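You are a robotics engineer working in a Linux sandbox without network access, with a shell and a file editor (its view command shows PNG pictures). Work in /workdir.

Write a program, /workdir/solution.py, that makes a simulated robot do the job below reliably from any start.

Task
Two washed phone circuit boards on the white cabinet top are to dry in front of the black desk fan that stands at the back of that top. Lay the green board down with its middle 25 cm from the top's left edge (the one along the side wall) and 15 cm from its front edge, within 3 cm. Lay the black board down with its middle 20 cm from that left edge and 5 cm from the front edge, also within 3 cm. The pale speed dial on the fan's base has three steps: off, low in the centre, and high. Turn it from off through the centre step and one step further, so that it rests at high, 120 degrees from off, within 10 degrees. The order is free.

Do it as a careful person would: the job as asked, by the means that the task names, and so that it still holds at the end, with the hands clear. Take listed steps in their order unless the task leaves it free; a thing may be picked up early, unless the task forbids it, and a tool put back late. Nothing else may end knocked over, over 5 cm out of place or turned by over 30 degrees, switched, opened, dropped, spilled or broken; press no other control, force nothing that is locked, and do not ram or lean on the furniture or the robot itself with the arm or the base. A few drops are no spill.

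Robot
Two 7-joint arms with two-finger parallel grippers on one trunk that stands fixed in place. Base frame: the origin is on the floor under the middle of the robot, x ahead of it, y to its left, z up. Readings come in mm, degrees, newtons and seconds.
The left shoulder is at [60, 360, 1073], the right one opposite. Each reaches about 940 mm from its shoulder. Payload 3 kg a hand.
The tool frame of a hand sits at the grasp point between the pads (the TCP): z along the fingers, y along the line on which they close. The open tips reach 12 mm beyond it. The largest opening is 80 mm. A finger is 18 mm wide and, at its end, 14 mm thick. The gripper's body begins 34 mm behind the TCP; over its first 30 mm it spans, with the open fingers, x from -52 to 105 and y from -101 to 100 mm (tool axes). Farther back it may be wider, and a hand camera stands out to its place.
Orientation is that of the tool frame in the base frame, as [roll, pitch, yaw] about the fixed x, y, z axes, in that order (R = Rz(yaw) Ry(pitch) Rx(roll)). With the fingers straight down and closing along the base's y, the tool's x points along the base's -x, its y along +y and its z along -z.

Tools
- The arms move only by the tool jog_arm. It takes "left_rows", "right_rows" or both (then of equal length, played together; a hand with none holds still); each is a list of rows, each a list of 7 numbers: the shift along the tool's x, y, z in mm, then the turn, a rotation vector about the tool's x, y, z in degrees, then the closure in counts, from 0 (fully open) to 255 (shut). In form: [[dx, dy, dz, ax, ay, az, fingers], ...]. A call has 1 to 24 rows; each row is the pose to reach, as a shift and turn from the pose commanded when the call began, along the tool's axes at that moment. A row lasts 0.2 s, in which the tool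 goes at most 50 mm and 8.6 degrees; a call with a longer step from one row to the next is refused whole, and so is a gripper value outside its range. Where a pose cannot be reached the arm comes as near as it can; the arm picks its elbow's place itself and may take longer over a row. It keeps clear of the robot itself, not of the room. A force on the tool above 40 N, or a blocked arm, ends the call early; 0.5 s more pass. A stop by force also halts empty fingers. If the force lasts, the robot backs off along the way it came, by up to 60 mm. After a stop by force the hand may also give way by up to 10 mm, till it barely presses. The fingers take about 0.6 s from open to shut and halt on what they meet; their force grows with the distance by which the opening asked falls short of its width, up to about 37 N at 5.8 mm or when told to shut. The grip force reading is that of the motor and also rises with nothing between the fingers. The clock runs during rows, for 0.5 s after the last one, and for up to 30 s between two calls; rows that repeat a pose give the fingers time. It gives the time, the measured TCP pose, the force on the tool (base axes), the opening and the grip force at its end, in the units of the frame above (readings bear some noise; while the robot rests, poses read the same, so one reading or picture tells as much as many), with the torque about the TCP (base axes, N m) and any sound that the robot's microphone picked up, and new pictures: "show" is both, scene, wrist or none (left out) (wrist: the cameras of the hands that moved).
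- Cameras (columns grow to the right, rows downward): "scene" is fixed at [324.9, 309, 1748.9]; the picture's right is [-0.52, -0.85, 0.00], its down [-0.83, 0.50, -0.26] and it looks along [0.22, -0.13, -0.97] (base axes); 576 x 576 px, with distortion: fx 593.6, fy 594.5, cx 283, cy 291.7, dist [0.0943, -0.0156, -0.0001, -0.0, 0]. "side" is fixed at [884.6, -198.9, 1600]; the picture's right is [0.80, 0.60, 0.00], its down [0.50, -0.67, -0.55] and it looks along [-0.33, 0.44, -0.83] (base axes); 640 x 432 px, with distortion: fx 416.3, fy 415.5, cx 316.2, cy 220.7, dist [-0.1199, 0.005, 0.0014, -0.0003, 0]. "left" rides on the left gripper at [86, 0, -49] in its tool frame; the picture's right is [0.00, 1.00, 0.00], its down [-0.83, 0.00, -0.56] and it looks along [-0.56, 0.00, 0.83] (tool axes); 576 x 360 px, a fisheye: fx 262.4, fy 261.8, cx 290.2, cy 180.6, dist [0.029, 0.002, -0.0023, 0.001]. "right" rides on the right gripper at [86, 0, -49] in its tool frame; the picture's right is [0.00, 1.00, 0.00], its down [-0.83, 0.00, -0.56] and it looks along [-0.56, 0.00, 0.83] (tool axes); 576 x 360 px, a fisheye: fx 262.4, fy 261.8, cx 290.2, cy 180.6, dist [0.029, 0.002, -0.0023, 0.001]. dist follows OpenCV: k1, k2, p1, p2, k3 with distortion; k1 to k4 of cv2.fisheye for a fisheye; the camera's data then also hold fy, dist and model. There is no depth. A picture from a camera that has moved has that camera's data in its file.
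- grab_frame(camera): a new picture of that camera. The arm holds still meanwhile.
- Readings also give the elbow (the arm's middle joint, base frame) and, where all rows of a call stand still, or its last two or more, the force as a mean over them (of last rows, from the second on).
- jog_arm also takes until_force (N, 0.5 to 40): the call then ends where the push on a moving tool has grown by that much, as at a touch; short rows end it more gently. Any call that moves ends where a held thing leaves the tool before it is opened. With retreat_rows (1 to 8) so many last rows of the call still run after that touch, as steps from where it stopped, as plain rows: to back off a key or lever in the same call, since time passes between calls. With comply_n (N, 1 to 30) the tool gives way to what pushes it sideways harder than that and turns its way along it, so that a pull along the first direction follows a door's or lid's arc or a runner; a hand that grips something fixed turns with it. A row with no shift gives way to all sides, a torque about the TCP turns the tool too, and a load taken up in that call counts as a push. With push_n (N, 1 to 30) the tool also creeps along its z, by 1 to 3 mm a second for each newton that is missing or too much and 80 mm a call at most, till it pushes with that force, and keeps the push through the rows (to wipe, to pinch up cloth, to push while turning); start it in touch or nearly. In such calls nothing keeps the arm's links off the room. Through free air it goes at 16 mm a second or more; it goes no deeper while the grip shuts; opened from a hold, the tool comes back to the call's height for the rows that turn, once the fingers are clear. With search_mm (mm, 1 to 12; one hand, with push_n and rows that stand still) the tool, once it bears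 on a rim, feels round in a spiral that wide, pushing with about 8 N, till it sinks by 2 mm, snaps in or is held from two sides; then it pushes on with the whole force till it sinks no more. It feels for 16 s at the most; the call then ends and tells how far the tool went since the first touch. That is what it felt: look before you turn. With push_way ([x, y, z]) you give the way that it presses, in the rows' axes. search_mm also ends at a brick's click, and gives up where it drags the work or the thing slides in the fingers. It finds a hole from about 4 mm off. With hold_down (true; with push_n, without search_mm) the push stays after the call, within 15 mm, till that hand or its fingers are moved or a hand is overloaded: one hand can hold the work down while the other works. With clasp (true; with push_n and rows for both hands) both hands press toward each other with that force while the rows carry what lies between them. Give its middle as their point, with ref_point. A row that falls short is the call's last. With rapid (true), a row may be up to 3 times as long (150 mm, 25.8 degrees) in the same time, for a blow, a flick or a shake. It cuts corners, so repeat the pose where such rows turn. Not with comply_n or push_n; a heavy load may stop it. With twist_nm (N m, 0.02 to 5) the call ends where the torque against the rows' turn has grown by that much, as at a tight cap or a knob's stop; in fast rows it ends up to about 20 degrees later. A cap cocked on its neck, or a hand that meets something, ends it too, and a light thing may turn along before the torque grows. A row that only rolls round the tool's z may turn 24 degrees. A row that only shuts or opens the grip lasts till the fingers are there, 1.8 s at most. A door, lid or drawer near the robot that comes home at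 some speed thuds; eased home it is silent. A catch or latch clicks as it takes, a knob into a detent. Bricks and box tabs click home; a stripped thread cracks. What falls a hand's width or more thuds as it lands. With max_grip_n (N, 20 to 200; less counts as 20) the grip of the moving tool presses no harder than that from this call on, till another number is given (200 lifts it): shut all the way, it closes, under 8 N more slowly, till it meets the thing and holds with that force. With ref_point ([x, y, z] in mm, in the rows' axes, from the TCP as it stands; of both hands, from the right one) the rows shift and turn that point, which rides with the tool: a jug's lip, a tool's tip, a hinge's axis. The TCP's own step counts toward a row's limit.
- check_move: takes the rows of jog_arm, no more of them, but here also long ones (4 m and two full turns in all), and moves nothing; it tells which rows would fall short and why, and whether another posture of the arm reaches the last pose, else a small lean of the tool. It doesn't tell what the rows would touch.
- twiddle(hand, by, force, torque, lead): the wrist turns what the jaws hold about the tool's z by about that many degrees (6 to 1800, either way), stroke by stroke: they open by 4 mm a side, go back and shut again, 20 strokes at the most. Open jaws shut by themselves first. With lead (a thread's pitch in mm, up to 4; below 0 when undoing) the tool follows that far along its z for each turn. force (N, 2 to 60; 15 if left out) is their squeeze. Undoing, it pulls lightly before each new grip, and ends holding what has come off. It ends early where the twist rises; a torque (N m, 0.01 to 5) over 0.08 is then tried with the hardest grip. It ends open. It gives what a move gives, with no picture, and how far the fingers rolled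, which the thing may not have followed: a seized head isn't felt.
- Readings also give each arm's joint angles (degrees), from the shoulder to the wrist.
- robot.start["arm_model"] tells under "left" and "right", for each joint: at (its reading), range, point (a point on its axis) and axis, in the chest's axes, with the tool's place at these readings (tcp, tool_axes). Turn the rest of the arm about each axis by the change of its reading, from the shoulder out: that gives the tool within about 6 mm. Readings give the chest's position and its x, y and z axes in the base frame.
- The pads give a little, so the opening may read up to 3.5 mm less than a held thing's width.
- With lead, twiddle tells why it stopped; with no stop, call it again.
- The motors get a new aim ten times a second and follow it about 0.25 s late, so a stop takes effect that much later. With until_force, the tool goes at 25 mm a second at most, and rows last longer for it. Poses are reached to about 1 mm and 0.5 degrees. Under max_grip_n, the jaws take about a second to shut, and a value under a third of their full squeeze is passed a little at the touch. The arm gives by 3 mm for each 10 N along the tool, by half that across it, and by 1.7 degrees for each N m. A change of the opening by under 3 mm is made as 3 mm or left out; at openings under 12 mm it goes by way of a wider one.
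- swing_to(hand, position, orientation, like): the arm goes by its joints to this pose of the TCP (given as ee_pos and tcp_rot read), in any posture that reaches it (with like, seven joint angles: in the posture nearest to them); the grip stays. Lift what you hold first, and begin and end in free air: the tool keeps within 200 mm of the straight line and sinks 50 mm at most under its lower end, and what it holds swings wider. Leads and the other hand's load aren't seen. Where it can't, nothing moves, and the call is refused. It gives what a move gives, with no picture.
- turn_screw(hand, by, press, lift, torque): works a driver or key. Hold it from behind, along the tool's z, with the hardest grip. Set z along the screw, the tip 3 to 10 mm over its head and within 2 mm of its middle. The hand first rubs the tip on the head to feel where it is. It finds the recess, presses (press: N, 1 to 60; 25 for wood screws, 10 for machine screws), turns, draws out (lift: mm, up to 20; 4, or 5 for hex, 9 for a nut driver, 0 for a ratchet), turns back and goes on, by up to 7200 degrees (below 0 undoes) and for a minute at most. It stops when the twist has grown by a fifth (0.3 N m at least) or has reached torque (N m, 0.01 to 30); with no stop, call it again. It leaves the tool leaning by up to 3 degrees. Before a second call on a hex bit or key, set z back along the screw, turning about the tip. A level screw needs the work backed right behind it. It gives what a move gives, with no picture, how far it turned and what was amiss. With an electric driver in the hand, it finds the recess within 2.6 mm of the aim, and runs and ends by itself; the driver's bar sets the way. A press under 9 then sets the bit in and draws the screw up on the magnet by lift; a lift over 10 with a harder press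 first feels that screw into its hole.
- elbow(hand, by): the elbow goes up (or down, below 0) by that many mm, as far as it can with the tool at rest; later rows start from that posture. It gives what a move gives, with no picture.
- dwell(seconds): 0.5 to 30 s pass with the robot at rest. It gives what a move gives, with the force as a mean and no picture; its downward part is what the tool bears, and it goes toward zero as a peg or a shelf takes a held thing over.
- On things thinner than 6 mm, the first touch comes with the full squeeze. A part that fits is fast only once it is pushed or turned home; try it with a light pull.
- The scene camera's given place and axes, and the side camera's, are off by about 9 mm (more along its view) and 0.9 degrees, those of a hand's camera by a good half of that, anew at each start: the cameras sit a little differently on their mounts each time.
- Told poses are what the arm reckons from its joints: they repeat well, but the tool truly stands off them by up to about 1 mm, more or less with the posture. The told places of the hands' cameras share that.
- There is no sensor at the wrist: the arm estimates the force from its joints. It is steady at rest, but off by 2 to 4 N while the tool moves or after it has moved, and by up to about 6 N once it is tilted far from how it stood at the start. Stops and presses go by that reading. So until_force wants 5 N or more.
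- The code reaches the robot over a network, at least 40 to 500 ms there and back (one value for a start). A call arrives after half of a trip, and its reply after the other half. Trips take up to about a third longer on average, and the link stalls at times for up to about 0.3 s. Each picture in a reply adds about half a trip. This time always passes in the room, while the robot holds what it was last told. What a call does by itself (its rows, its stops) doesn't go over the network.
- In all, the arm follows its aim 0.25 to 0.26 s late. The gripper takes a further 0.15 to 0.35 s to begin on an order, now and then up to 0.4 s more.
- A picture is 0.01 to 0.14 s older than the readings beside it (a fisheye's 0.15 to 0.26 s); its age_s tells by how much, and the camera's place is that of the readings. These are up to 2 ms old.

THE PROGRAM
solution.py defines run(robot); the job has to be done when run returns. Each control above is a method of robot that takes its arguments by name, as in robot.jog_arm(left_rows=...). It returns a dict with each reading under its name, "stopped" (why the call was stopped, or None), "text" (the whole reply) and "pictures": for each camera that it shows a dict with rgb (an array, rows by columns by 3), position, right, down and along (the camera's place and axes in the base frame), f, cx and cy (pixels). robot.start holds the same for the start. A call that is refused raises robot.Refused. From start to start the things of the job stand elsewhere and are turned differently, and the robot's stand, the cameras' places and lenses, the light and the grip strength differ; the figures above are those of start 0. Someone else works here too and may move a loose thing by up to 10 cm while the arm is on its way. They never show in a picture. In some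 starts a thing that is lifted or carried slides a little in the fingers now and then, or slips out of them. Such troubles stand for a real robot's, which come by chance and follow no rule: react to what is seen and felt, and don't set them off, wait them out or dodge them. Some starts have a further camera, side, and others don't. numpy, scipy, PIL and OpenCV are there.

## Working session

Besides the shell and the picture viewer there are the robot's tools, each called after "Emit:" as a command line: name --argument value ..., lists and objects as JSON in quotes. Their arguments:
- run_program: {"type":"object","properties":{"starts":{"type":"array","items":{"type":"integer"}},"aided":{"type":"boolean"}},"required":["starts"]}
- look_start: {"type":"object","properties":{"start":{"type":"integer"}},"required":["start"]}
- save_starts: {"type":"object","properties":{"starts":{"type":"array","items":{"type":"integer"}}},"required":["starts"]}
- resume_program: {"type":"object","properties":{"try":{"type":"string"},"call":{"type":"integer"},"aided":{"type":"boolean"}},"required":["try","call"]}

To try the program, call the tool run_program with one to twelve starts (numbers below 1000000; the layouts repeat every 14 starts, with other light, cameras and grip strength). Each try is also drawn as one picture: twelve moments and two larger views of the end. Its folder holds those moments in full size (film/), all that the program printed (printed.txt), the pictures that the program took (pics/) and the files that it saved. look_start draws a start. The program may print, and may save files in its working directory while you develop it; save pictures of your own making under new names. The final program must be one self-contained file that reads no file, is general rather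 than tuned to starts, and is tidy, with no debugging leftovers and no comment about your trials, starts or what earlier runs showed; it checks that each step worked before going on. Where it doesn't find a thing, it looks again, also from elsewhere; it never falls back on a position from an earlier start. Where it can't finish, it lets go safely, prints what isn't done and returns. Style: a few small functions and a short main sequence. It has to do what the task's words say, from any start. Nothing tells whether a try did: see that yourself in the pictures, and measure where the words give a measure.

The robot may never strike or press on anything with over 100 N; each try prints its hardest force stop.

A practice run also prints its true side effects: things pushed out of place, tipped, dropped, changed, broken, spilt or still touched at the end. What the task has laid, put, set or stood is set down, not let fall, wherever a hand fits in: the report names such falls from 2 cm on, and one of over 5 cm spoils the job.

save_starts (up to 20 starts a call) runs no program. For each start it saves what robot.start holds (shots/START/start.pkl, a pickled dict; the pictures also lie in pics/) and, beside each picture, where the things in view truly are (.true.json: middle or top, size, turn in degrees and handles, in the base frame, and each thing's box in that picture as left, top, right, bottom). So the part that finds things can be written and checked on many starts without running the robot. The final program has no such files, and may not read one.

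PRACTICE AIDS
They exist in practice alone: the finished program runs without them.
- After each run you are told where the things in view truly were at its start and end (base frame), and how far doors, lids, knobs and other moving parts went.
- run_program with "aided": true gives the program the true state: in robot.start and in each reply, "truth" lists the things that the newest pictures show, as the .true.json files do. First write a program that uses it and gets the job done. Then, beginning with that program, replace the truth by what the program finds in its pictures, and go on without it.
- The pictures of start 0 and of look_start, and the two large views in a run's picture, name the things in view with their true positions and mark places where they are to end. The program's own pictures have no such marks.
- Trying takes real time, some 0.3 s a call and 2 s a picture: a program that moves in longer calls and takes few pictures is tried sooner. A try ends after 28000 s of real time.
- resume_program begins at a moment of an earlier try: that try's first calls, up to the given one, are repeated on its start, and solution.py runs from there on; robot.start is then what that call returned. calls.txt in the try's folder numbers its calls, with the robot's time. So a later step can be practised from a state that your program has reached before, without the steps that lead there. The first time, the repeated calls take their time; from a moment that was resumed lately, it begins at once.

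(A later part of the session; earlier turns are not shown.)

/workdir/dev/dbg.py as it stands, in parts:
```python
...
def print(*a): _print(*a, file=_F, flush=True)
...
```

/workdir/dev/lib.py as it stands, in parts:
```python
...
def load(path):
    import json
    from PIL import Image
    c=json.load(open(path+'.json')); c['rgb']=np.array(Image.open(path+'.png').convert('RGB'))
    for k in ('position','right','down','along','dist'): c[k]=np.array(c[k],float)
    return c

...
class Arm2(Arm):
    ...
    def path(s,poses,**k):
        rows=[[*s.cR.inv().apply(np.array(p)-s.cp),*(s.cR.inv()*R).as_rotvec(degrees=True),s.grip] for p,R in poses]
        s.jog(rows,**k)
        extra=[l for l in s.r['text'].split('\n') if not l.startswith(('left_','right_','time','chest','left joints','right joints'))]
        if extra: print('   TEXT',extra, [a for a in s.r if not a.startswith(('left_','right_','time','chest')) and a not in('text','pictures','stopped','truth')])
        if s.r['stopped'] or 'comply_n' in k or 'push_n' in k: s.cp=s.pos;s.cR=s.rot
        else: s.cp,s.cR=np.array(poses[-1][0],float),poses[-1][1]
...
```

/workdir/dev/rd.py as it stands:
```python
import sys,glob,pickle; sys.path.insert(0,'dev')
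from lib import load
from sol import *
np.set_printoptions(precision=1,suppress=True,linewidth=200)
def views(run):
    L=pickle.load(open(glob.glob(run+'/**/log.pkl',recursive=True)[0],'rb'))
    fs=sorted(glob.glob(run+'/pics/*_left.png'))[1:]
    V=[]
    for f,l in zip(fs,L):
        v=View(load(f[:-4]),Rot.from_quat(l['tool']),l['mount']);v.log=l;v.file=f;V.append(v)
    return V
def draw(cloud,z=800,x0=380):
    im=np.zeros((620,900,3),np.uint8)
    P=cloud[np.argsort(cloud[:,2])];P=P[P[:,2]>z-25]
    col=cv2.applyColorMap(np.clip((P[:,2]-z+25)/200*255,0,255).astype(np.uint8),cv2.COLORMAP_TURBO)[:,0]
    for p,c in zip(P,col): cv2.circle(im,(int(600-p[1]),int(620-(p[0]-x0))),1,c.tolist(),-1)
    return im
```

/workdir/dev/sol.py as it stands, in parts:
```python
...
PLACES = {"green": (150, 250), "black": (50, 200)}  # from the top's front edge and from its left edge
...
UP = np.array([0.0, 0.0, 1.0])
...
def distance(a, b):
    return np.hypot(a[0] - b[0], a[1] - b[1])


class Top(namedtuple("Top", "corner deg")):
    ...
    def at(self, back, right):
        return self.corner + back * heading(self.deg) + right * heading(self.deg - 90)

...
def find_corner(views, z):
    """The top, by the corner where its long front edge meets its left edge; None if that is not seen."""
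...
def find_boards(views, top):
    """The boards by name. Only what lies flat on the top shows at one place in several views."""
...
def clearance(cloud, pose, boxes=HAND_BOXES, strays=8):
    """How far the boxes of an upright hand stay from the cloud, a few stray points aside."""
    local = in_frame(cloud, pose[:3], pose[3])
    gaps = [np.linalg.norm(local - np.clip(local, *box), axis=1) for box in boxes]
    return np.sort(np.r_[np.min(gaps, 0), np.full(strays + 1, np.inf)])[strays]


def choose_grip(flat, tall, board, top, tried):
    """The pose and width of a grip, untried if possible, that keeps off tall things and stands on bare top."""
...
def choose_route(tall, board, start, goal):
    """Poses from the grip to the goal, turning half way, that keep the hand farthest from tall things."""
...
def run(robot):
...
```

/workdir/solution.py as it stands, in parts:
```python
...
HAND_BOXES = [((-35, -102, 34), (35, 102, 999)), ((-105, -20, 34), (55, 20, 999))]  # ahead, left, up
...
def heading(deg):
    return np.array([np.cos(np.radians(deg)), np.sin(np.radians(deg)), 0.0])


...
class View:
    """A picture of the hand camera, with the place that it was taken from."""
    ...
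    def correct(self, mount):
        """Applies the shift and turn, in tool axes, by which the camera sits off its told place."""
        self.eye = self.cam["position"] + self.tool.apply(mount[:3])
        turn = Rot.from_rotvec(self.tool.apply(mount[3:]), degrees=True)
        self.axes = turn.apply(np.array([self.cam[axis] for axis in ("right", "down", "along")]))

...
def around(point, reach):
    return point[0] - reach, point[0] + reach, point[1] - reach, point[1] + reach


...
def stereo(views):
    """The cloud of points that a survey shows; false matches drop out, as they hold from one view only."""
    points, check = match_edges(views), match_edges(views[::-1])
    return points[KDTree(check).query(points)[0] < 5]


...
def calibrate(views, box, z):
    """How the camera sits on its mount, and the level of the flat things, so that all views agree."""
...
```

Emit:
run_program --starts '[27,28,29,30,31,32,33]'

```text
start 27: the program ran to its end; ended at 399 s after 177 calls; force stops 0; side effects: none; picture: runs/018_start27/film.png
truly, at the start (base frame, mm): water-damaged green board middle [651.0, 116.0, 802.0], turned -8.0 degrees; spares cabinet top top [600.0, 190.0, 800.0], turned -90.0 degrees; water-damaged black board middle [495.0, 150.0, 802.0], turned 9.0 degrees; desk fan speed dial middle [787.0, 353.0, 847.0], turned to 0.0 degrees (shut 0.0, open 120.0); clear beaker middle [545.0, -95.0, 853.0], turned -90.0 degrees; antistatic brush middle [468.0, -1.0, 804.0], turned -86.0 degrees; grey tool pot middle [650.0, -110.0, 840.0], turned -90.0 degrees; bath start key middle [679.0, -26.0, 850.0], slid to -0.0 (shut 0.0, open 2.0); spray bottle trigger middle [568.0, 484.0, 1025.0], turned to -0.0 degrees (shut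 0.0, open 20.0); blue opening pick middle [538.0, -215.0, 750.0], turned -81.0 degrees; bath lid middle [758.0, 0.0, 915.0], turned to -0.0 degrees (shut 0.0, open 105.0); blue opening pick middle [579.0, -214.0, 750.0], turned -100.0 degrees; ultrasonic bath middle [752.0, 0.0, 855.0], turned -90.0 degrees; blue opening pick middle [619.0, -214.0, 750.0], turned -95.0 degrees; flux remover spray middle [580.0, 450.0, 935.0], turned -70.0 degrees; batteries drawer middle [614.0, 8.0, 677.0], slid to 0.0 (shut 0.0, open 340.0)
truly, at the end (base frame, mm): water-damaged green board middle [596.0, 283.0, 802.0], turned -45.0 degrees; spares cabinet top top [600.0, 190.0, 800.0], turned -90.0 degrees; water-damaged black board middle [498.0, 333.0, 802.0], turned 15.0 degrees; desk fan speed dial middle [787.0, 353.0, 847.0], turned to 120.0 degrees (shut 0.0, open 120.0); spray bottle trigger middle [568.0, 484.0, 1025.0], turned to -0.0 degrees (shut 0.0, open 20.0); desk fan vanes middle [815.0, 360.0, 1065.0], turned to 267271.0 degrees (shut 0.0, open 180.0); bath lid middle [758.0, 0.0, 915.0], turned to -0.0 degrees (shut 0.0, open 105.0); warmer switch middle [537.0, -436.0, 783.0], slid to -0.0 (shut 0.0, open 16.0); clear beaker middle [545.0, -95.0, 853.0], turned -90.0 degrees; bath start key middle [679.0, -26.0, 850.0], slid to -0.0 (shut 0.0, open 2.0); antistatic brush middle [468.0, -1.0, 804.0], turned -86.0 degrees; screen warmer middle [620.0, -370.0, 785.0], turned -90.0 degrees; flux remover spray middle [580.0, 450.0, 935.0], turned -70.0 degrees; blue opening pick middle [538.0, -215.0, 750.0], turned -81.0 degrees
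truly, parts that move: desk fan speed dial turns from 0 (shut) to 120 (open) degrees: 0 at the start, 0 to 120 on the way, 120 at the end; bath start key slides from 0 (shut) to 2 (open) mm: -0 at the start, -0 to -0 on the way, -0 at the end; spray bottle trigger turns from 0 (shut) to 20 (open) degrees: -0 at the start, -0 to -0 on the way, -0 at the end; bath lid turns from 0 (shut) to 105 (open) degrees: -0 at the start, -0 to -0 on the way, -0 at the end; batteries drawer slides from 0 (shut) to 340 (open) mm: 0 at the start, 0 to 0 on the way, 0 at the end; warmer switch slides from 0 (shut) to 16 (open) mm: -0 at the start, -0 to -0 on the way, -0 at the end; desk fan vanes turns from 0 (shut) to 180 (open) degrees: 0 at the start, 0 to 267271 on the way, 267271 at the end; dial turns from 0 (shut) to 355 (open) degrees: 0 at the start, 0 to 0 on the way, 0 at the end
Looking again: stopped in row 5 (left hand): the held thing left the tool; the commanded pose is now the measured one.
Looking again: the black board is no longer where it was.
Both boards are laid and the dial is at high.

start 28: the program ran to its end; ended at 302 s after 140 calls; force stops 0; side effects: none; picture: runs/018_start28/film.png
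truly, at the start (base frame, mm): water-damaged green board middle [660.0, 153.0, 802.0], turned 32.0 degrees; spares cabinet top top [600.0, 190.0, 800.0], turned -90.0 degrees; water-damaged black board middle [496.0, 121.0, 802.0], turned 29.0 degrees; desk fan speed dial middle [787.0, 353.0, 847.0], turned to 0.0 degrees (shut 0.0, open 120.0); bath lid middle [758.0, 0.0, 915.0], turned to -0.0 degrees (shut 0.0, open 105.0); spray bottle trigger middle [567.0, 484.0, 1025.0], turned to -0.0 degrees (shut 0.0, open 20.0); bath start key middle [679.0, -26.0, 850.0], slid to -0.0 (shut 0.0, open 2.0); grey tool pot middle [650.0, -110.0, 840.0], turned -90.0 degrees; ultrasonic bath middle [752.0, 0.0, 855.0], turned -90.0 degrees; clear beaker middle [545.0, -95.0, 853.0], turned -90.0 degrees; flux remover spray middle [580.0, 450.0, 935.0], turned -70.0 degrees; antistatic brush middle [468.0, -1.0, 804.0], turned -86.0 degrees; spare shield can middle [890.0, -315.0, 1081.0], turned -83.0 degrees; spare charging board middle [890.0, -314.0, 1010.0], turned -91.0 degrees; blue opening pick middle [619.0, -214.0, 750.0], turned -95.0 degrees; ultrasonic bath plug middle [1013.0, -70.0, 950.0], turned -90.0 degrees
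truly, at the end (base frame, mm): water-damaged green board middle [596.0, 282.0, 802.0], turned 145.0 degrees; spares cabinet top top [600.0, 190.0, 800.0], turned -90.0 degrees; water-damaged black board middle [496.0, 332.0, 802.0], turned 25.0 degrees; desk fan speed dial middle [787.0, 353.0, 847.0], turned to 120.0 degrees (shut 0.0, open 120.0); spray bottle trigger middle [567.0, 484.0, 1025.0], turned to -0.0 degrees (shut 0.0, open 20.0); desk fan vanes middle [814.0, 360.0, 1065.0], turned to 263815.2 degrees (shut 0.0, open 180.0); bath lid middle [758.0, 0.0, 915.0], turned to -0.0 degrees (shut 0.0, open 105.0); warmer switch middle [537.0, -436.0, 783.0], slid to -0.0 (shut 0.0, open 16.0); clear beaker middle [545.0, -95.0, 853.0], turned -90.0 degrees; bath start key middle [679.0, -26.0, 850.0], slid to -0.0 (shut 0.0, open 2.0); antistatic brush middle [468.0, -1.0, 804.0], turned -86.0 degrees; screen warmer middle [620.0, -370.0, 785.0], turned -90.0 degrees; flux remover spray middle [580.0, 450.0, 935.0], turned -70.0 degrees; blue opening pick middle [538.0, -215.0, 750.0], turned -81.0 degrees
truly, parts that move: desk fan speed dial turns from 0 (shut) to 120 (open) degrees: 0 at the start, 0 to 120 on the way, 120 at the end; bath lid turns from 0 (shut) to 105 (open) degrees: -0 at the start, -0 to -0 on the way, -0 at the end; spray bottle trigger turns from 0 (shut) to 20 (open) degrees: -0 at the start, -0 to -0 on the way, -0 at the end; bath start key slides from 0 (shut) to 2 (open) mm: -0 at the start, -0 to -0 on the way, -0 at the end; warmer switch slides from 0 (shut) to 16 (open) mm: -0 at the start, -0 to -0 on the way, -0 at the end; desk fan vanes turns from 0 (shut) to 180 (open) degrees: 0 at the start, 0 to 263815 on the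 way, 263815 at the end; batteries drawer slides from 0 (shut) to 340 (open) mm: 0 at the start, 0 to 0 on the way, 0 at the end; dial turns from 0 (shut) to 355 (open) degrees: 0 at the start, 0 to 0 on the way, 0 at the end
Both boards are laid and the dial is at high.

start 29: the program ran to its end; ended at 315 s after 155 calls; force stops 0; side effects: none; picture: runs/018_start29/film.png
truly, at the start (base frame, mm): water-damaged green board middle [657.0, 143.0, 802.0], turned -83.0 degrees; spares cabinet top top [600.0, 190.0, 800.0], turned -90.0 degrees; water-damaged black board middle [499.0, 119.0, 802.0], turned 167.0 degrees; desk fan speed dial middle [787.0, 353.0, 847.0], turned to 0.0 degrees (shut 0.0, open 120.0); bath lid middle [758.0, 0.0, 915.0], turned to -0.0 degrees (shut 0.0, open 105.0); bath start key middle [679.0, -26.0, 850.0], slid to -0.0 (shut 0.0, open 2.0); spray bottle trigger middle [567.0, 484.0, 1025.0], turned to -0.0 degrees (shut 0.0, open 20.0); ultrasonic bath middle [752.0, 0.0, 855.0], turned -90.0 degrees; grey tool pot middle [650.0, -110.0, 840.0], turned -90.0 degrees; flux remover spray middle [580.0, 450.0, 935.0], turned -70.0 degrees; clear beaker middle [545.0, -95.0, 853.0], turned -90.0 degrees; antistatic brush middle [468.0, -1.0, 804.0], turned -86.0 degrees; yellow microfibre cloth middle [774.0, 182.0, 801.0], its own corners [[701.0, 252.0, 804.0], [705.0, 115.0, 801.0], [842.0, 115.0, 804.0], [839.0, 252.0, 801.0]], 100% lying open; dial middle [900.0, 165.0, 848.0], turned to 0.0 degrees (shut 0.0, open 355.0); bath cleaning tablet middle [917.0, 67.0, 807.0], turned -90.0 degrees; batteries drawer middle [614.0, 8.0, 677.0], slid to 0.0 (shut 0.0, open 340.0)
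truly, at the end (base frame, mm): water-damaged green board middle [596.0, 282.0, 802.0], turned 55.0 degrees; spares cabinet top top [600.0, 190.0, 800.0], turned -90.0 degrees; water-damaged black board middle [496.0, 333.0, 802.0], turned -165.0 degrees; desk fan speed dial middle [787.0, 353.0, 847.0], turned to 120.0 degrees (shut 0.0, open 120.0); spray bottle trigger middle [567.0, 484.0, 1025.0], turned to -0.0 degrees (shut 0.0, open 20.0); desk fan vanes middle [814.0, 361.0, 1065.0], turned to 259200.3 degrees (shut 0.0, open 180.0); bath lid middle [758.0, 0.0, 915.0], turned to -0.0 degrees (shut 0.0, open 105.0); warmer switch middle [537.0, -436.0, 783.0], slid to -0.0 (shut 0.0, open 16.0); clear beaker middle [548.0, -99.0, 853.0], turned -91.0 degrees; bath start key middle [679.0, -26.0, 850.0], slid to -0.0 (shut 0.0, open 2.0); antistatic brush middle [468.0, -1.0, 804.0], turned -86.0 degrees; screen warmer middle [620.0, -370.0, 785.0], turned -90.0 degrees; flux remover spray middle [580.0, 450.0, 935.0], turned -70.0 degrees; blue opening pick middle [538.0, -215.0, 750.0], turned -81.0 degrees
truly, parts that move: desk fan speed dial turns from 0 (shut) to 120 (open) degrees: 0 at the start, 0 to 120 on the way, 120 at the end; bath lid turns from 0 (shut) to 105 (open) degrees: -0 at the start, -0 to -0 on the way, -0 at the end; bath start key slides from 0 (shut) to 2 (open) mm: -0 at the start, -0 to -0 on the way, -0 at the end; spray bottle trigger turns from 0 (shut) to 20 (open) degrees: -0 at the start, -0 to -0 on the way, -0 at the end; dial turns from 0 (shut) to 355 (open) degrees: 0 at the start, 0 to 0 on the way, 0 at the end; batteries drawer slides from 0 (shut) to 340 (open) mm: 0 at the start, 0 to 0 on the way, 0 at the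 end; desk fan vanes turns from 0 (shut) to 180 (open) degrees: 0 at the start, 0 to 259200 on the way, 259200 at the end; warmer switch slides from 0 (shut) to 16 (open) mm: -0 at the start, -0 to -0 on the way, -0 at the end
Looking again: the black board is no longer where it was.
Both boards are laid and the dial is at high.

start 30: the program ran to its end; ended at 313 s after 155 calls; force stops 0; side effects: none; picture: runs/018_start30/film.png
truly, at the start (base frame, mm): water-damaged green board middle [634.0, 142.0, 802.0], turned 74.0 degrees; spares cabinet top top [600.0, 190.0, 800.0], turned -90.0 degrees; water-damaged black board middle [550.0, 104.0, 802.0], turned -92.0 degrees; desk fan speed dial middle [787.0, 353.0, 847.0], turned to 0.0 degrees (shut 0.0, open 120.0); bath lid middle [758.0, 0.0, 915.0], turned to -0.0 degrees (shut 0.0, open 105.0); bath start key middle [679.0, -26.0, 850.0], slid to -0.0 (shut 0.0, open 2.0); grey tool pot middle [650.0, -110.0, 840.0], turned -90.0 degrees; clear beaker middle [545.0, -95.0, 853.0], turned -90.0 degrees; spray bottle trigger middle [567.0, 484.0, 1025.0], turned to -0.0 degrees (shut 0.0, open 20.0); ultrasonic bath middle [752.0, 0.0, 855.0], turned -90.0 degrees; flux remover spray middle [580.0, 450.0, 935.0], turned -70.0 degrees; antistatic brush middle [468.0, -1.0, 804.0], turned -86.0 degrees; blue opening pick middle [619.0, -214.0, 750.0], turned -95.0 degrees; blue opening pick middle [579.0, -214.0, 750.0], turned -100.0 degrees; blue opening pick middle [538.0, -215.0, 750.0], turned -81.0 degrees; yellow microfibre cloth middle [774.0, 182.0, 801.0], its own corners [[701.0, 252.0, 804.0], [705.0, 115.0, 801.0], [842.0, 115.0, 804.0], [839.0, 252.0, 801.0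]], 100% lying open
truly, at the end (base frame, mm): water-damaged green board middle [597.0, 281.0, 802.0], turned 75.0 degrees; spares cabinet top top [600.0, 190.0, 800.0], turned -90.0 degrees; water-damaged black board middle [499.0, 331.0, 802.0], turned 25.0 degrees; desk fan speed dial middle [787.0, 353.0, 847.0], turned to 120.0 degrees (shut 0.0, open 120.0); desk fan vanes middle [814.0, 360.0, 1065.0], turned to 240252.0 degrees (shut 0.0, open 180.0); spray bottle trigger middle [567.0, 484.0, 1025.0], turned to -0.0 degrees (shut 0.0, open 20.0); bath lid middle [758.0, 0.0, 915.0], turned to -0.0 degrees (shut 0.0, open 105.0); warmer switch middle [537.0, -436.0, 783.0], slid to -0.0 (shut 0.0, open 16.0); bath start key middle [679.0, -26.0, 850.0], slid to -0.0 (shut 0.0, open 2.0); clear beaker middle [545.0, -95.0, 853.0], turned -90.0 degrees; antistatic brush middle [468.0, -1.0, 804.0], turned -86.0 degrees; screen warmer middle [620.0, -370.0, 785.0], turned -90.0 degrees; flux remover spray middle [580.0, 450.0, 935.0], turned -70.0 degrees; blue opening pick middle [538.0, -215.0, 750.0], turned -81.0 degrees; ultrasonic bath middle [752.0, 0.0, 855.0], turned -90.0 degrees
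truly, parts that move: desk fan speed dial turns from 0 (shut) to 120 (open) degrees: 0 at the start, 0 to 120 on the way, 120 at the end; bath lid turns from 0 (shut) to 105 (open) degrees: -0 at the start, -0 to -0 on the way, -0 at the end; bath start key slides from 0 (shut) to 2 (open) mm: -0 at the start, -0 to -0 on the way, -0 at the end; spray bottle trigger turns from 0 (shut) to 20 (open) degrees: -0 at the start, -0 to -0 on the way, -0 at the end; warmer switch slides from 0 (shut) to 16 (open) mm: -0 at the start, -0 to -0 on the way, -0 at the end; desk fan vanes turns from 0 (shut) to 180 (open) degrees: 0 at the start, 0 to 240252 on the way, 240252 at the end; batteries drawer slides from 0 (shut) to 340 (open) mm: 0 at the start, 0 to 0 on the way, 0 at the end; dial turns from 0 (shut) to 355 (open) degrees: 0 at the start, 0 to 0 on the way, 0 at the end
Looking again: the black board is no longer where it was.
Both boards are laid and the dial is at high.

start 31: the program ran to its end; ended at 295 s after 140 calls; force stops 0; side effects: none; picture: runs/018_start31/film.png
truly, at the start (base frame, mm): water-damaged green board middle [763.0, 139.0, 802.0], turned -115.0 degrees; spares cabinet top top [700.0, 190.0, 800.0], turned -90.0 degrees; water-damaged black board middle [661.0, 166.0, 802.0], turned 140.0 degrees; desk fan speed dial middle [887.0, 353.0, 847.0], turned to 0.0 degrees (shut 0.0, open 120.0); antistatic brush middle [568.0, -1.0, 804.0], turned -86.0 degrees; clear beaker middle [645.0, -95.0, 853.0], turned -90.0 degrees; spray bottle trigger middle [668.0, 484.0, 1025.0], turned to -0.0 degrees (shut 0.0, open 20.0); flux remover spray middle [680.0, 450.0, 935.0], turned -70.0 degrees; grey tool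 pot middle [750.0, -110.0, 840.0], turned -90.0 degrees; bath start key middle [779.0, -26.0, 850.0], slid to -0.0 (shut 0.0, open 2.0); blue opening pick middle [638.0, -215.0, 750.0], turned -81.0 degrees; bath lid middle [858.0, 0.0, 915.0], turned to -0.0 degrees (shut 0.0, open 105.0); blue opening pick middle [679.0, -214.0, 750.0], turned -100.0 degrees; ultrasonic bath middle [852.0, 0.0, 855.0], turned -90.0 degrees; blue opening pick middle [719.0, -215.0, 750.0], turned -95.0 degrees; batteries drawer middle [714.0, 8.0, 677.0], slid to 0.0 (shut 0.0, open 340.0)
truly, at the end (base frame, mm): water-damaged green board middle [689.0, 283.0, 802.0], turned -115.0 degrees; spares cabinet top top [700.0, 190.0, 800.0], turned -90.0 degrees; water-damaged black board middle [592.0, 334.0, 802.0], turned -165.0 degrees; desk fan speed dial middle [887.0, 353.0, 847.0], turned to 120.0 degrees (shut 0.0, open 120.0); spray bottle trigger middle [668.0, 484.0, 1025.0], turned to -0.0 degrees (shut 0.0, open 20.0); desk fan vanes middle [915.0, 360.0, 1065.0], turned to 279678.4 degrees (shut 0.0, open 180.0); bath lid middle [858.0, 0.0, 915.0], turned to -0.0 degrees (shut 0.0, open 105.0); bath start key middle [779.0, -26.0, 850.0], slid to -0.0 (shut 0.0, open 2.0); clear beaker middle [645.0, -95.0, 853.0], turned -90.0 degrees; antistatic brush middle [568.0, -1.0, 804.0], turned -86.0 degrees; flux remover spray middle [680.0, 450.0, 935.0], turned -70.0 degrees
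truly, parts that move: desk fan speed dial turns from 0 (shut) to 120 (open) degrees: 0 at the start, 0 to 120 on the way, 120 at the end; spray bottle trigger turns from 0 (shut) to 20 (open) degrees: -0 at the start, -0 to -0 on the way, -0 at the end; bath start key slides from 0 (shut) to 2 (open) mm: -0 at the start, -0 to -0 on the way, -0 at the end; bath lid turns from 0 (shut) to 105 (open) degrees: -0 at the start, -0 to -0 on the way, -0 at the end; batteries drawer slides from 0 (shut) to 340 (open) mm: 0 at the start, 0 to 0 on the way, 0 at the end; desk fan vanes turns from 0 (shut) to 180 (open) degrees: 0 at the start, 0 to 279678 on the way, 279678 at the end; dial turns from 0 (shut) to 355 (open) degrees: 0 at the start, 0 to 0 on the way, 0 at the end; screens drawer slides from 0 (shut) to 340 (open) mm: 0 at the start, 0 to 0 on the way, 0 at the end
Both boards are laid and the dial is at high.

start 32: the program ran to its end; ended at 364 s after 166 calls; force stops 0; side effects: none; picture: runs/018_start32/film.png
truly, at the start (base frame, mm): water-damaged green board middle [691.0, 103.0, 802.0], turned -7.0 degrees; spares cabinet top top [650.0, 190.0, 800.0], turned -90.0 degrees; water-damaged black board middle [599.0, 133.0, 802.0], turned -147.0 degrees; desk fan speed dial middle [837.0, 353.0, 847.0], turned to 0.0 degrees (shut 0.0, open 120.0); spray bottle trigger middle [617.0, 484.0, 1025.0], turned to -0.0 degrees (shut 0.0, open 20.0); flux remover spray middle [630.0, 450.0, 935.0], turned -70.0 degrees; antistatic brush middle [518.0, -1.0, 804.0], turned -86.0 degrees; clear beaker middle [595.0, -95.0, 853.0], turned -90.0 degrees; grey tool pot middle [700.0, -110.0, 840.0], turned -90.0 degrees;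 bath start key middle [729.0, -26.0, 850.0], slid to -0.0 (shut 0.0, open 2.0); blue opening pick middle [588.0, -215.0, 750.0], turned -81.0 degrees; desk fan vanes middle [865.0, 360.0, 1065.0], turned to 0.0 degrees (shut 0.0, open 180.0); blue opening pick middle [629.0, -214.0, 750.0], turned -100.0 degrees; bath lid middle [808.0, 0.0, 915.0], turned to -0.0 degrees (shut 0.0, open 105.0)
truly, at the end (base frame, mm): water-damaged green board middle [644.0, 280.0, 802.0], turned 55.0 degrees; spares cabinet top top [650.0, 190.0, 800.0], turned -90.0 degrees; water-damaged black board middle [546.0, 332.0, 802.0], turned -145.0 degrees; desk fan speed dial middle [837.0, 353.0, 847.0], turned to 120.0 degrees (shut 0.0, open 120.0); spray bottle trigger middle [617.0, 484.0, 1025.0], turned to -0.0 degrees (shut 0.0, open 20.0); desk fan vanes middle [864.0, 360.0, 1065.0], turned to 288926.7 degrees (shut 0.0, open 180.0); bath lid middle [808.0, 0.0, 915.0], turned to -0.0 degrees (shut 0.0, open 105.0); bath start key middle [729.0, -26.0, 850.0], slid to -0.0 (shut 0.0, open 2.0); clear beaker middle [595.0, -95.0, 853.0], turned -90.0 degrees; antistatic brush middle [518.0, -1.0, 804.0], turned -86.0 degrees; warmer switch middle [587.0, -436.0, 783.0], slid to -0.0 (shut 0.0, open 16.0); flux remover spray middle [630.0, 450.0, 935.0], turned -70.0 degrees
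truly, parts that move: desk fan speed dial turns from 0 (shut) to 120 (open) degrees: 0 at the start, 0 to 120 on the way, 120 at the end; spray bottle trigger turns from 0 (shut) to 20 (open) degrees: -0 at the start, -0 to -0 on the way, -0 at the end; bath start key slides from 0 (shut) to 2 (open) mm: -0 at the start, -0 to -0 on the way, -0 at the end; desk fan vanes turns from 0 (shut) to 180 (open) degrees: 0 at the start, 0 to 288927 on the way, 288927 at the end; bath lid turns from 0 (shut) to 105 (open) degrees: -0 at the start, -0 to -0 on the way, -0 at the end; warmer switch slides from 0 (shut) to 16 (open) mm: -0 at the start, -0 to -0 on the way, -0 at the end; dial turns from 0 (shut) to 355 (open) degrees: 0 at the start, 0 to 0 on the way, 0 at the end; batteries drawer slides from 0 (shut) to 340 (open) mm: 0 at the start, 0 to 0 on the way, 0 at the end
Looking again: stopped in row 7 (left hand): the held thing left the tool; the commanded pose is now the measured one.
Both boards are laid and the dial is at high.

start 33: the program ran to its end; ended at 376 s after 177 calls; force stops 0; side effects: none; picture: runs/018_start33/film.png
truly, at the start (base frame, mm): water-damaged green board middle [660.0, 161.0, 802.0], turned 123.0 degrees; spares cabinet top top [600.0, 190.0, 800.0], turned -90.0 degrees; water-damaged black board middle [555.0, 139.0, 802.0], turned -45.0 degrees; desk fan speed dial middle [787.0, 353.0, 847.0], turned to 0.0 degrees (shut 0.0, open 120.0); bath lid middle [758.0, 0.0, 915.0], turned to -0.0 degrees (shut 0.0, open 105.0); bath start key middle [679.0, -26.0, 850.0], slid to -0.0 (shut 0.0, open 2.0); spray bottle trigger middle [568.0, 484.0, 1025.0], turned to -0.0 degrees (shut 0.0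, open 20.0); ultrasonic bath middle [752.0, 0.0, 855.0], turned -90.0 degrees; grey tool pot middle [650.0, -110.0, 840.0], turned -90.0 degrees; clear beaker middle [545.0, -95.0, 853.0], turned -90.0 degrees; flux remover spray middle [580.0, 450.0, 935.0], turned -70.0 degrees; antistatic brush middle [468.0, -1.0, 804.0], turned -86.0 degrees; yellow microfibre cloth middle [774.0, 182.0, 801.0], its own corners [[701.0, 252.0, 804.0], [705.0, 115.0, 801.0], [842.0, 114.0, 804.0], [839.0, 252.0, 801.0]], 100% lying open; batteries drawer middle [614.0, 8.0, 677.0], slid to 0.0 (shut 0.0, open 340.0); dial middle [900.0, 165.0, 848.0], turned to 0.0 degrees (shut 0.0, open 355.0); bath cleaning tablet middle [917.0, 67.0, 807.0], turned -90.0 degrees
truly, at the end (base frame, mm): water-damaged green board middle [596.0, 281.0, 802.0], turned -125.0 degrees; spares cabinet top top [600.0, 190.0, 800.0], turned -90.0 degrees; water-damaged black board middle [496.0, 331.0, 802.0], turned 15.0 degrees; desk fan speed dial middle [787.0, 353.0, 847.0], turned to 120.0 degrees (shut 0.0, open 120.0); spray bottle trigger middle [568.0, 484.0, 1025.0], turned to -0.0 degrees (shut 0.0, open 20.0); desk fan vanes middle [815.0, 360.0, 1065.0], turned to 269611.1 degrees (shut 0.0, open 180.0); bath lid middle [758.0, 0.0, 915.0], turned to -0.0 degrees (shut 0.0, open 105.0); warmer switch middle [537.0, -436.0, 783.0], slid to -0.0 (shut 0.0, open 16.0); clear beaker middle [545.0, -95.0, 853.0], turned -90.0 degrees; bath start key middle [679.0, -26.0, 850.0], slid to -0.0 (shut 0.0, open 2.0); antistatic brush middle [468.0, -1.0, 804.0], turned -86.0 degrees; screen warmer middle [620.0, -370.0, 785.0], turned -90.0 degrees; flux remover spray middle [580.0, 450.0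, 935.0], turned -70.0 degrees; blue opening pick middle [538.0, -215.0, 750.0], turned -81.0 degrees
truly, parts that move: desk fan speed dial turns from 0 (shut) to 120 (open) degrees: 0 at the start, 0 to 120 on the way, 120 at the end; bath lid turns from 0 (shut) to 105 (open) degrees: -0 at the start, -0 to -0 on the way, -0 at the end; bath start key slides from 0 (shut) to 2 (open) mm: -0 at the start, -0 to -0 on the way, -0 at the end; spray bottle trigger turns from 0 (shut) to 20 (open) degrees: -0 at the start, -0 to -0 on the way, -0 at the end; batteries drawer slides from 0 (shut) to 340 (open) mm: 0 at the start, 0 to 0 on the way, 0 at the end; dial turns from 0 (shut) to 355 (open) degrees: 0 at the start, 0 to 0 on the way, 0 at the end; warmer switch slides from 0 (shut) to 16 (open) mm: -0 at the start, -0 to -0 on the way, -0 at the end; desk fan vanes turns from 0 (shut) to 180 (open) degrees: 0 at the start, 0 to 269611 on the way, 269611 at the end
Looking again: the black board is no longer where it was.
Looking again: stopped in row 5 (left hand): the held thing left the tool; the commanded pose is now the measured one.
Both boards are laid and the dial is at high.
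```

```bash
cd /workdir; cp solution.py dev/sol_v2.py
cat > dev/e15.py <<'E'
import sys,glob,json; sys.path.insert(0,'dev')
from lib import load
from rd import *
def pics(run):
    V=[]
    for f in sorted(glob.glob(run+'/pics/*_left.png'))[1:]:
        p=load(f[:-4]); r,d,a=(np.array(p[k]) for k in('right','down','along'))
        tool=Rot.from_matrix(np.c_[-0.83*d-0.56*a,r,-0.56*d+0.83*a]); v=View(p,tool,np.zeros(6)); v.file=f
        v.tcp=v.eye-tool.apply([86,0,-49]); v.yaw=np.degrees(np.arctan2(-r[0],r[1])); V.append(v)
    return V
if __name__=='__main__':
    V=pics('runs/018_start29')
    print([(i,v.tcp.round().astype(int).tolist(),round(v.yaw)) for i,v in enumerate(V) if v.tcp[2]<900])
    m,z=calibrate(V[4:8]+V[:4],around((580,130),200),798)
    for v in V: v.correct(m)
    im=draw(np.concatenate([stereo(V[i:i+4]) for i in (0,8,13)]))
    pose=V[17].tcp; y=V[17].yaw
    for (a0,l0,_),(a1,l1,_) in HAND_BOXES:
        P=[pose[:3]+a*heading(y)+l*heading(y+90) for a,l in ((a0,l0),(a0,l1),(a1,l1),(a1,l0))]
        cv2.polylines(im,[np.int32([(600-p[1],620-(p[0]-380)) for p in P])],True,(255,255,255))
    cv2.circle(im,(695,455),43,(0,0,255))
    im=cv2.resize(im[250:580,400:800],None,fx=1.5,fy=1.5)
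    a=cv2.resize(cv2.imread(V[13].file)[0:220,60:330][::-1,::-1],None,fx=2.25,fy=2.25,interpolation=cv2.INTER_CUBIC)
    cv2.imwrite('dev/o.png',np.hstack([im,a]))
E
python3 dev/e15.py
```

```text
[(12, [498, 118, 821], -13), (17, [658, 144, 821], -83), (22, [528, 37, 821], -11)]
```

View /workdir/dev/o.png

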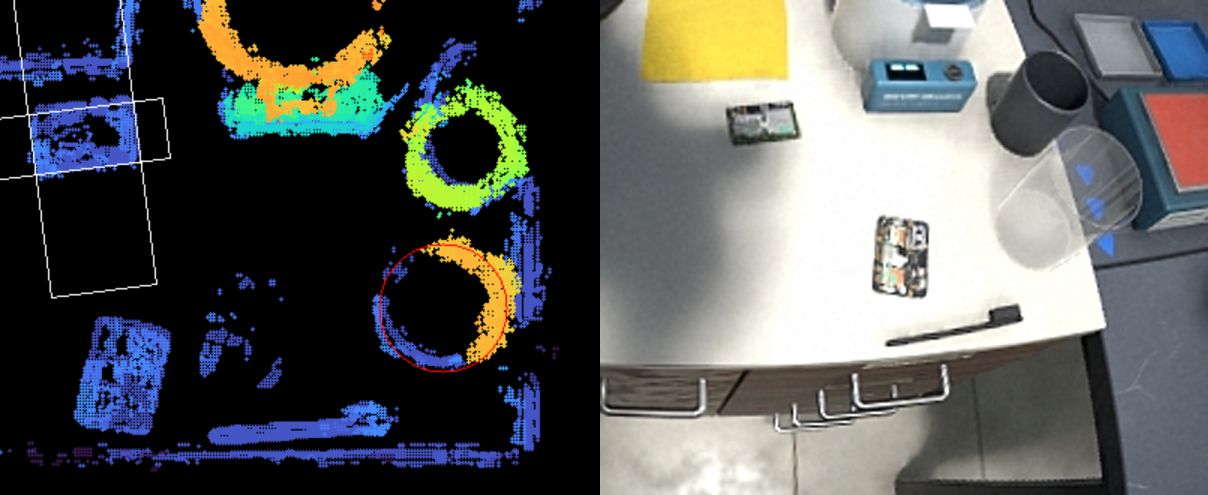

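```bash
cd /workdir
cat > dev/e16.py <<'E'
import sys,os; sys.path.insert(0,'dev')
from e15 import *
from multiprocessing import Pool
cv2.setNumThreads(1)
DX={3:100,4:50,8:50}
def data(run):
    f=f'/tmp/cl_{run[5:]}.pkl'
    if not os.path.exists(f):
        V=pics(run); dx=DX.get(int(run.split('start')[1])%14,0)
        m,z=calibrate(V[4:8]+V[:4],around((580+dx,130),200),798)
        for v in V: v.correct(m)
        top=find_corner(V[:4],z-3)
        idx=[i for i in range(len(V)-3) if all(abs(V[i+k].tcp[2]-1200)<3 for k in range(4)) and abs(V[i+1].tcp[1]-V[i].tcp[1]-60)<3][:-2]
        pickle.dump((dx,top,[(stereo(V[i:i+4]),find_boards(V[i:i+4],top) if i else {}) for i in idx]),open(f,'wb'))
    return pickle.load(open(f,'rb'))
if __name__=='__main__':
    with Pool(2) as p: p.map(data,sorted(glob.glob('runs/01[678]_start*')),1)
E
time python3 dev/e16.py
```

```text
real	5m19.532s
user	9m54.672s
sys	0m11.749s
```

```bash
cd /workdir && cat > dev/e17.py <<'E'
import sys; sys.path.insert(0,'dev')
from e16 import *
def grow(cloud,top,n,r,k):
    up=cloud[:,2]>top.z+25; flat,tall=cloud[~up],cloud[up]
    flat=flat[flat[:,2]>top.z-15]; rest=flat
    for _ in range(n):
        j=KDTree(tall[:,:2]).query(rest[:,:2],k=[k])[0][:,0]<r
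        tall,rest=np.r_[tall,rest[j]+60*UP],rest[~j]
    return flat,tall
runs=sorted(glob.glob('runs/01[678]_start*'))
for par in ((0,0,1),(5,12,3),(4,20,5),(3,28,8)):
    gaps=[];rooms=[];fails=0;ims=[]
    for run in runs:
        dx,top,S=data(run); pool=deque(maxlen=3)
        for i,(c,B) in enumerate(S):
            flat,t=grow(c,top,*par); pool.append(t); tall=np.concatenate(pool)
            if not i: continue
            a=np.radians(np.arange(45,136,15)); rim=np.c_[545+dx+43*np.cos(a),-95+43*np.sin(a)]
            gaps.append(KDTree(tall[:,:2]).query(rim)[0].max())
            for b in B.values():
                if distance(b.xy,top.at(*PLACES[b.name]))<15: continue
                try: p,w=choose_grip(flat,tall,b,top,[]); r=choose_route(tall,b,p,top.at(*PLACES[b.name])); rooms.append((clearance(tall,p),clearance(tall,r[-1])))
                except Failed: fails+=1; continue
                if run.endswith('29') and b.name=='black' and b.xy[1]<60: print('   29:',p.round(),round(rooms[-1][0]))
    print(par,'near-rim gap pct 50/75/90/100',np.percentile(gaps,[50,75,90,100]).round(),'rooms 0/10/50',np.percentile(rooms,[0,10,50],axis=0).T.round().tolist(),'no grip',fails,'of',fails+len(rooms),flush=True)
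E
time python3 dev/e17.py
```

```text
   29: [529.  36. 809. -12.   0.] 44
   29: [529.  37. 809. -12.   0.] 47
(0, 0, 1) near-rim gap pct 50/75/90/100 [58. 61. 63. 65.] rooms 0/10/50 [[8.0, 13.0, 42.0], [6.0, 40.0, 42.0]] no grip 0 of 75
   29: [ 529.   36.  809. -102.    0.] 27
   29: [ 529.   37.  809. -102.    0.] 30
(5, 12, 3) near-rim gap pct 50/75/90/100 [54. 60. 63. 65.] rooms 0/10/50 [[8.0, 12.0, 39.0], [6.0, 40.0, 42.0]] no grip 3 of 75
   29: [ 529.   36.  809. -102.    0.] 27
   29: [ 529.   37.  809. -102.    0.] 30
(4, 20, 5) near-rim gap pct 50/75/90/100 [38. 48. 62. 65.] rooms 0/10/50 [[8.0, 12.0, 38.0], [6.0, 40.0, 42.0]] no grip 2 of 75
   29: [ 529.   36.  809. -102.    0.] 27
   29: [ 529.   37.  809. -102.    0.] 30
(3, 28, 8) near-rim gap pct 50/75/90/100 [31. 40. 50. 56.] rooms 0/10/50 [[7.0, 11.0, 39.0], [6.0, 40.0, 42.0]] no grip 4 of 75
real	1m6.540s
user	1m4.540s
sys	0m2.027s
```

```bash
cd /workdir && cmp solution.py dev/sol_v2.py && echo same && wc -l solution.py
```

```text
same
638 solution.py
```

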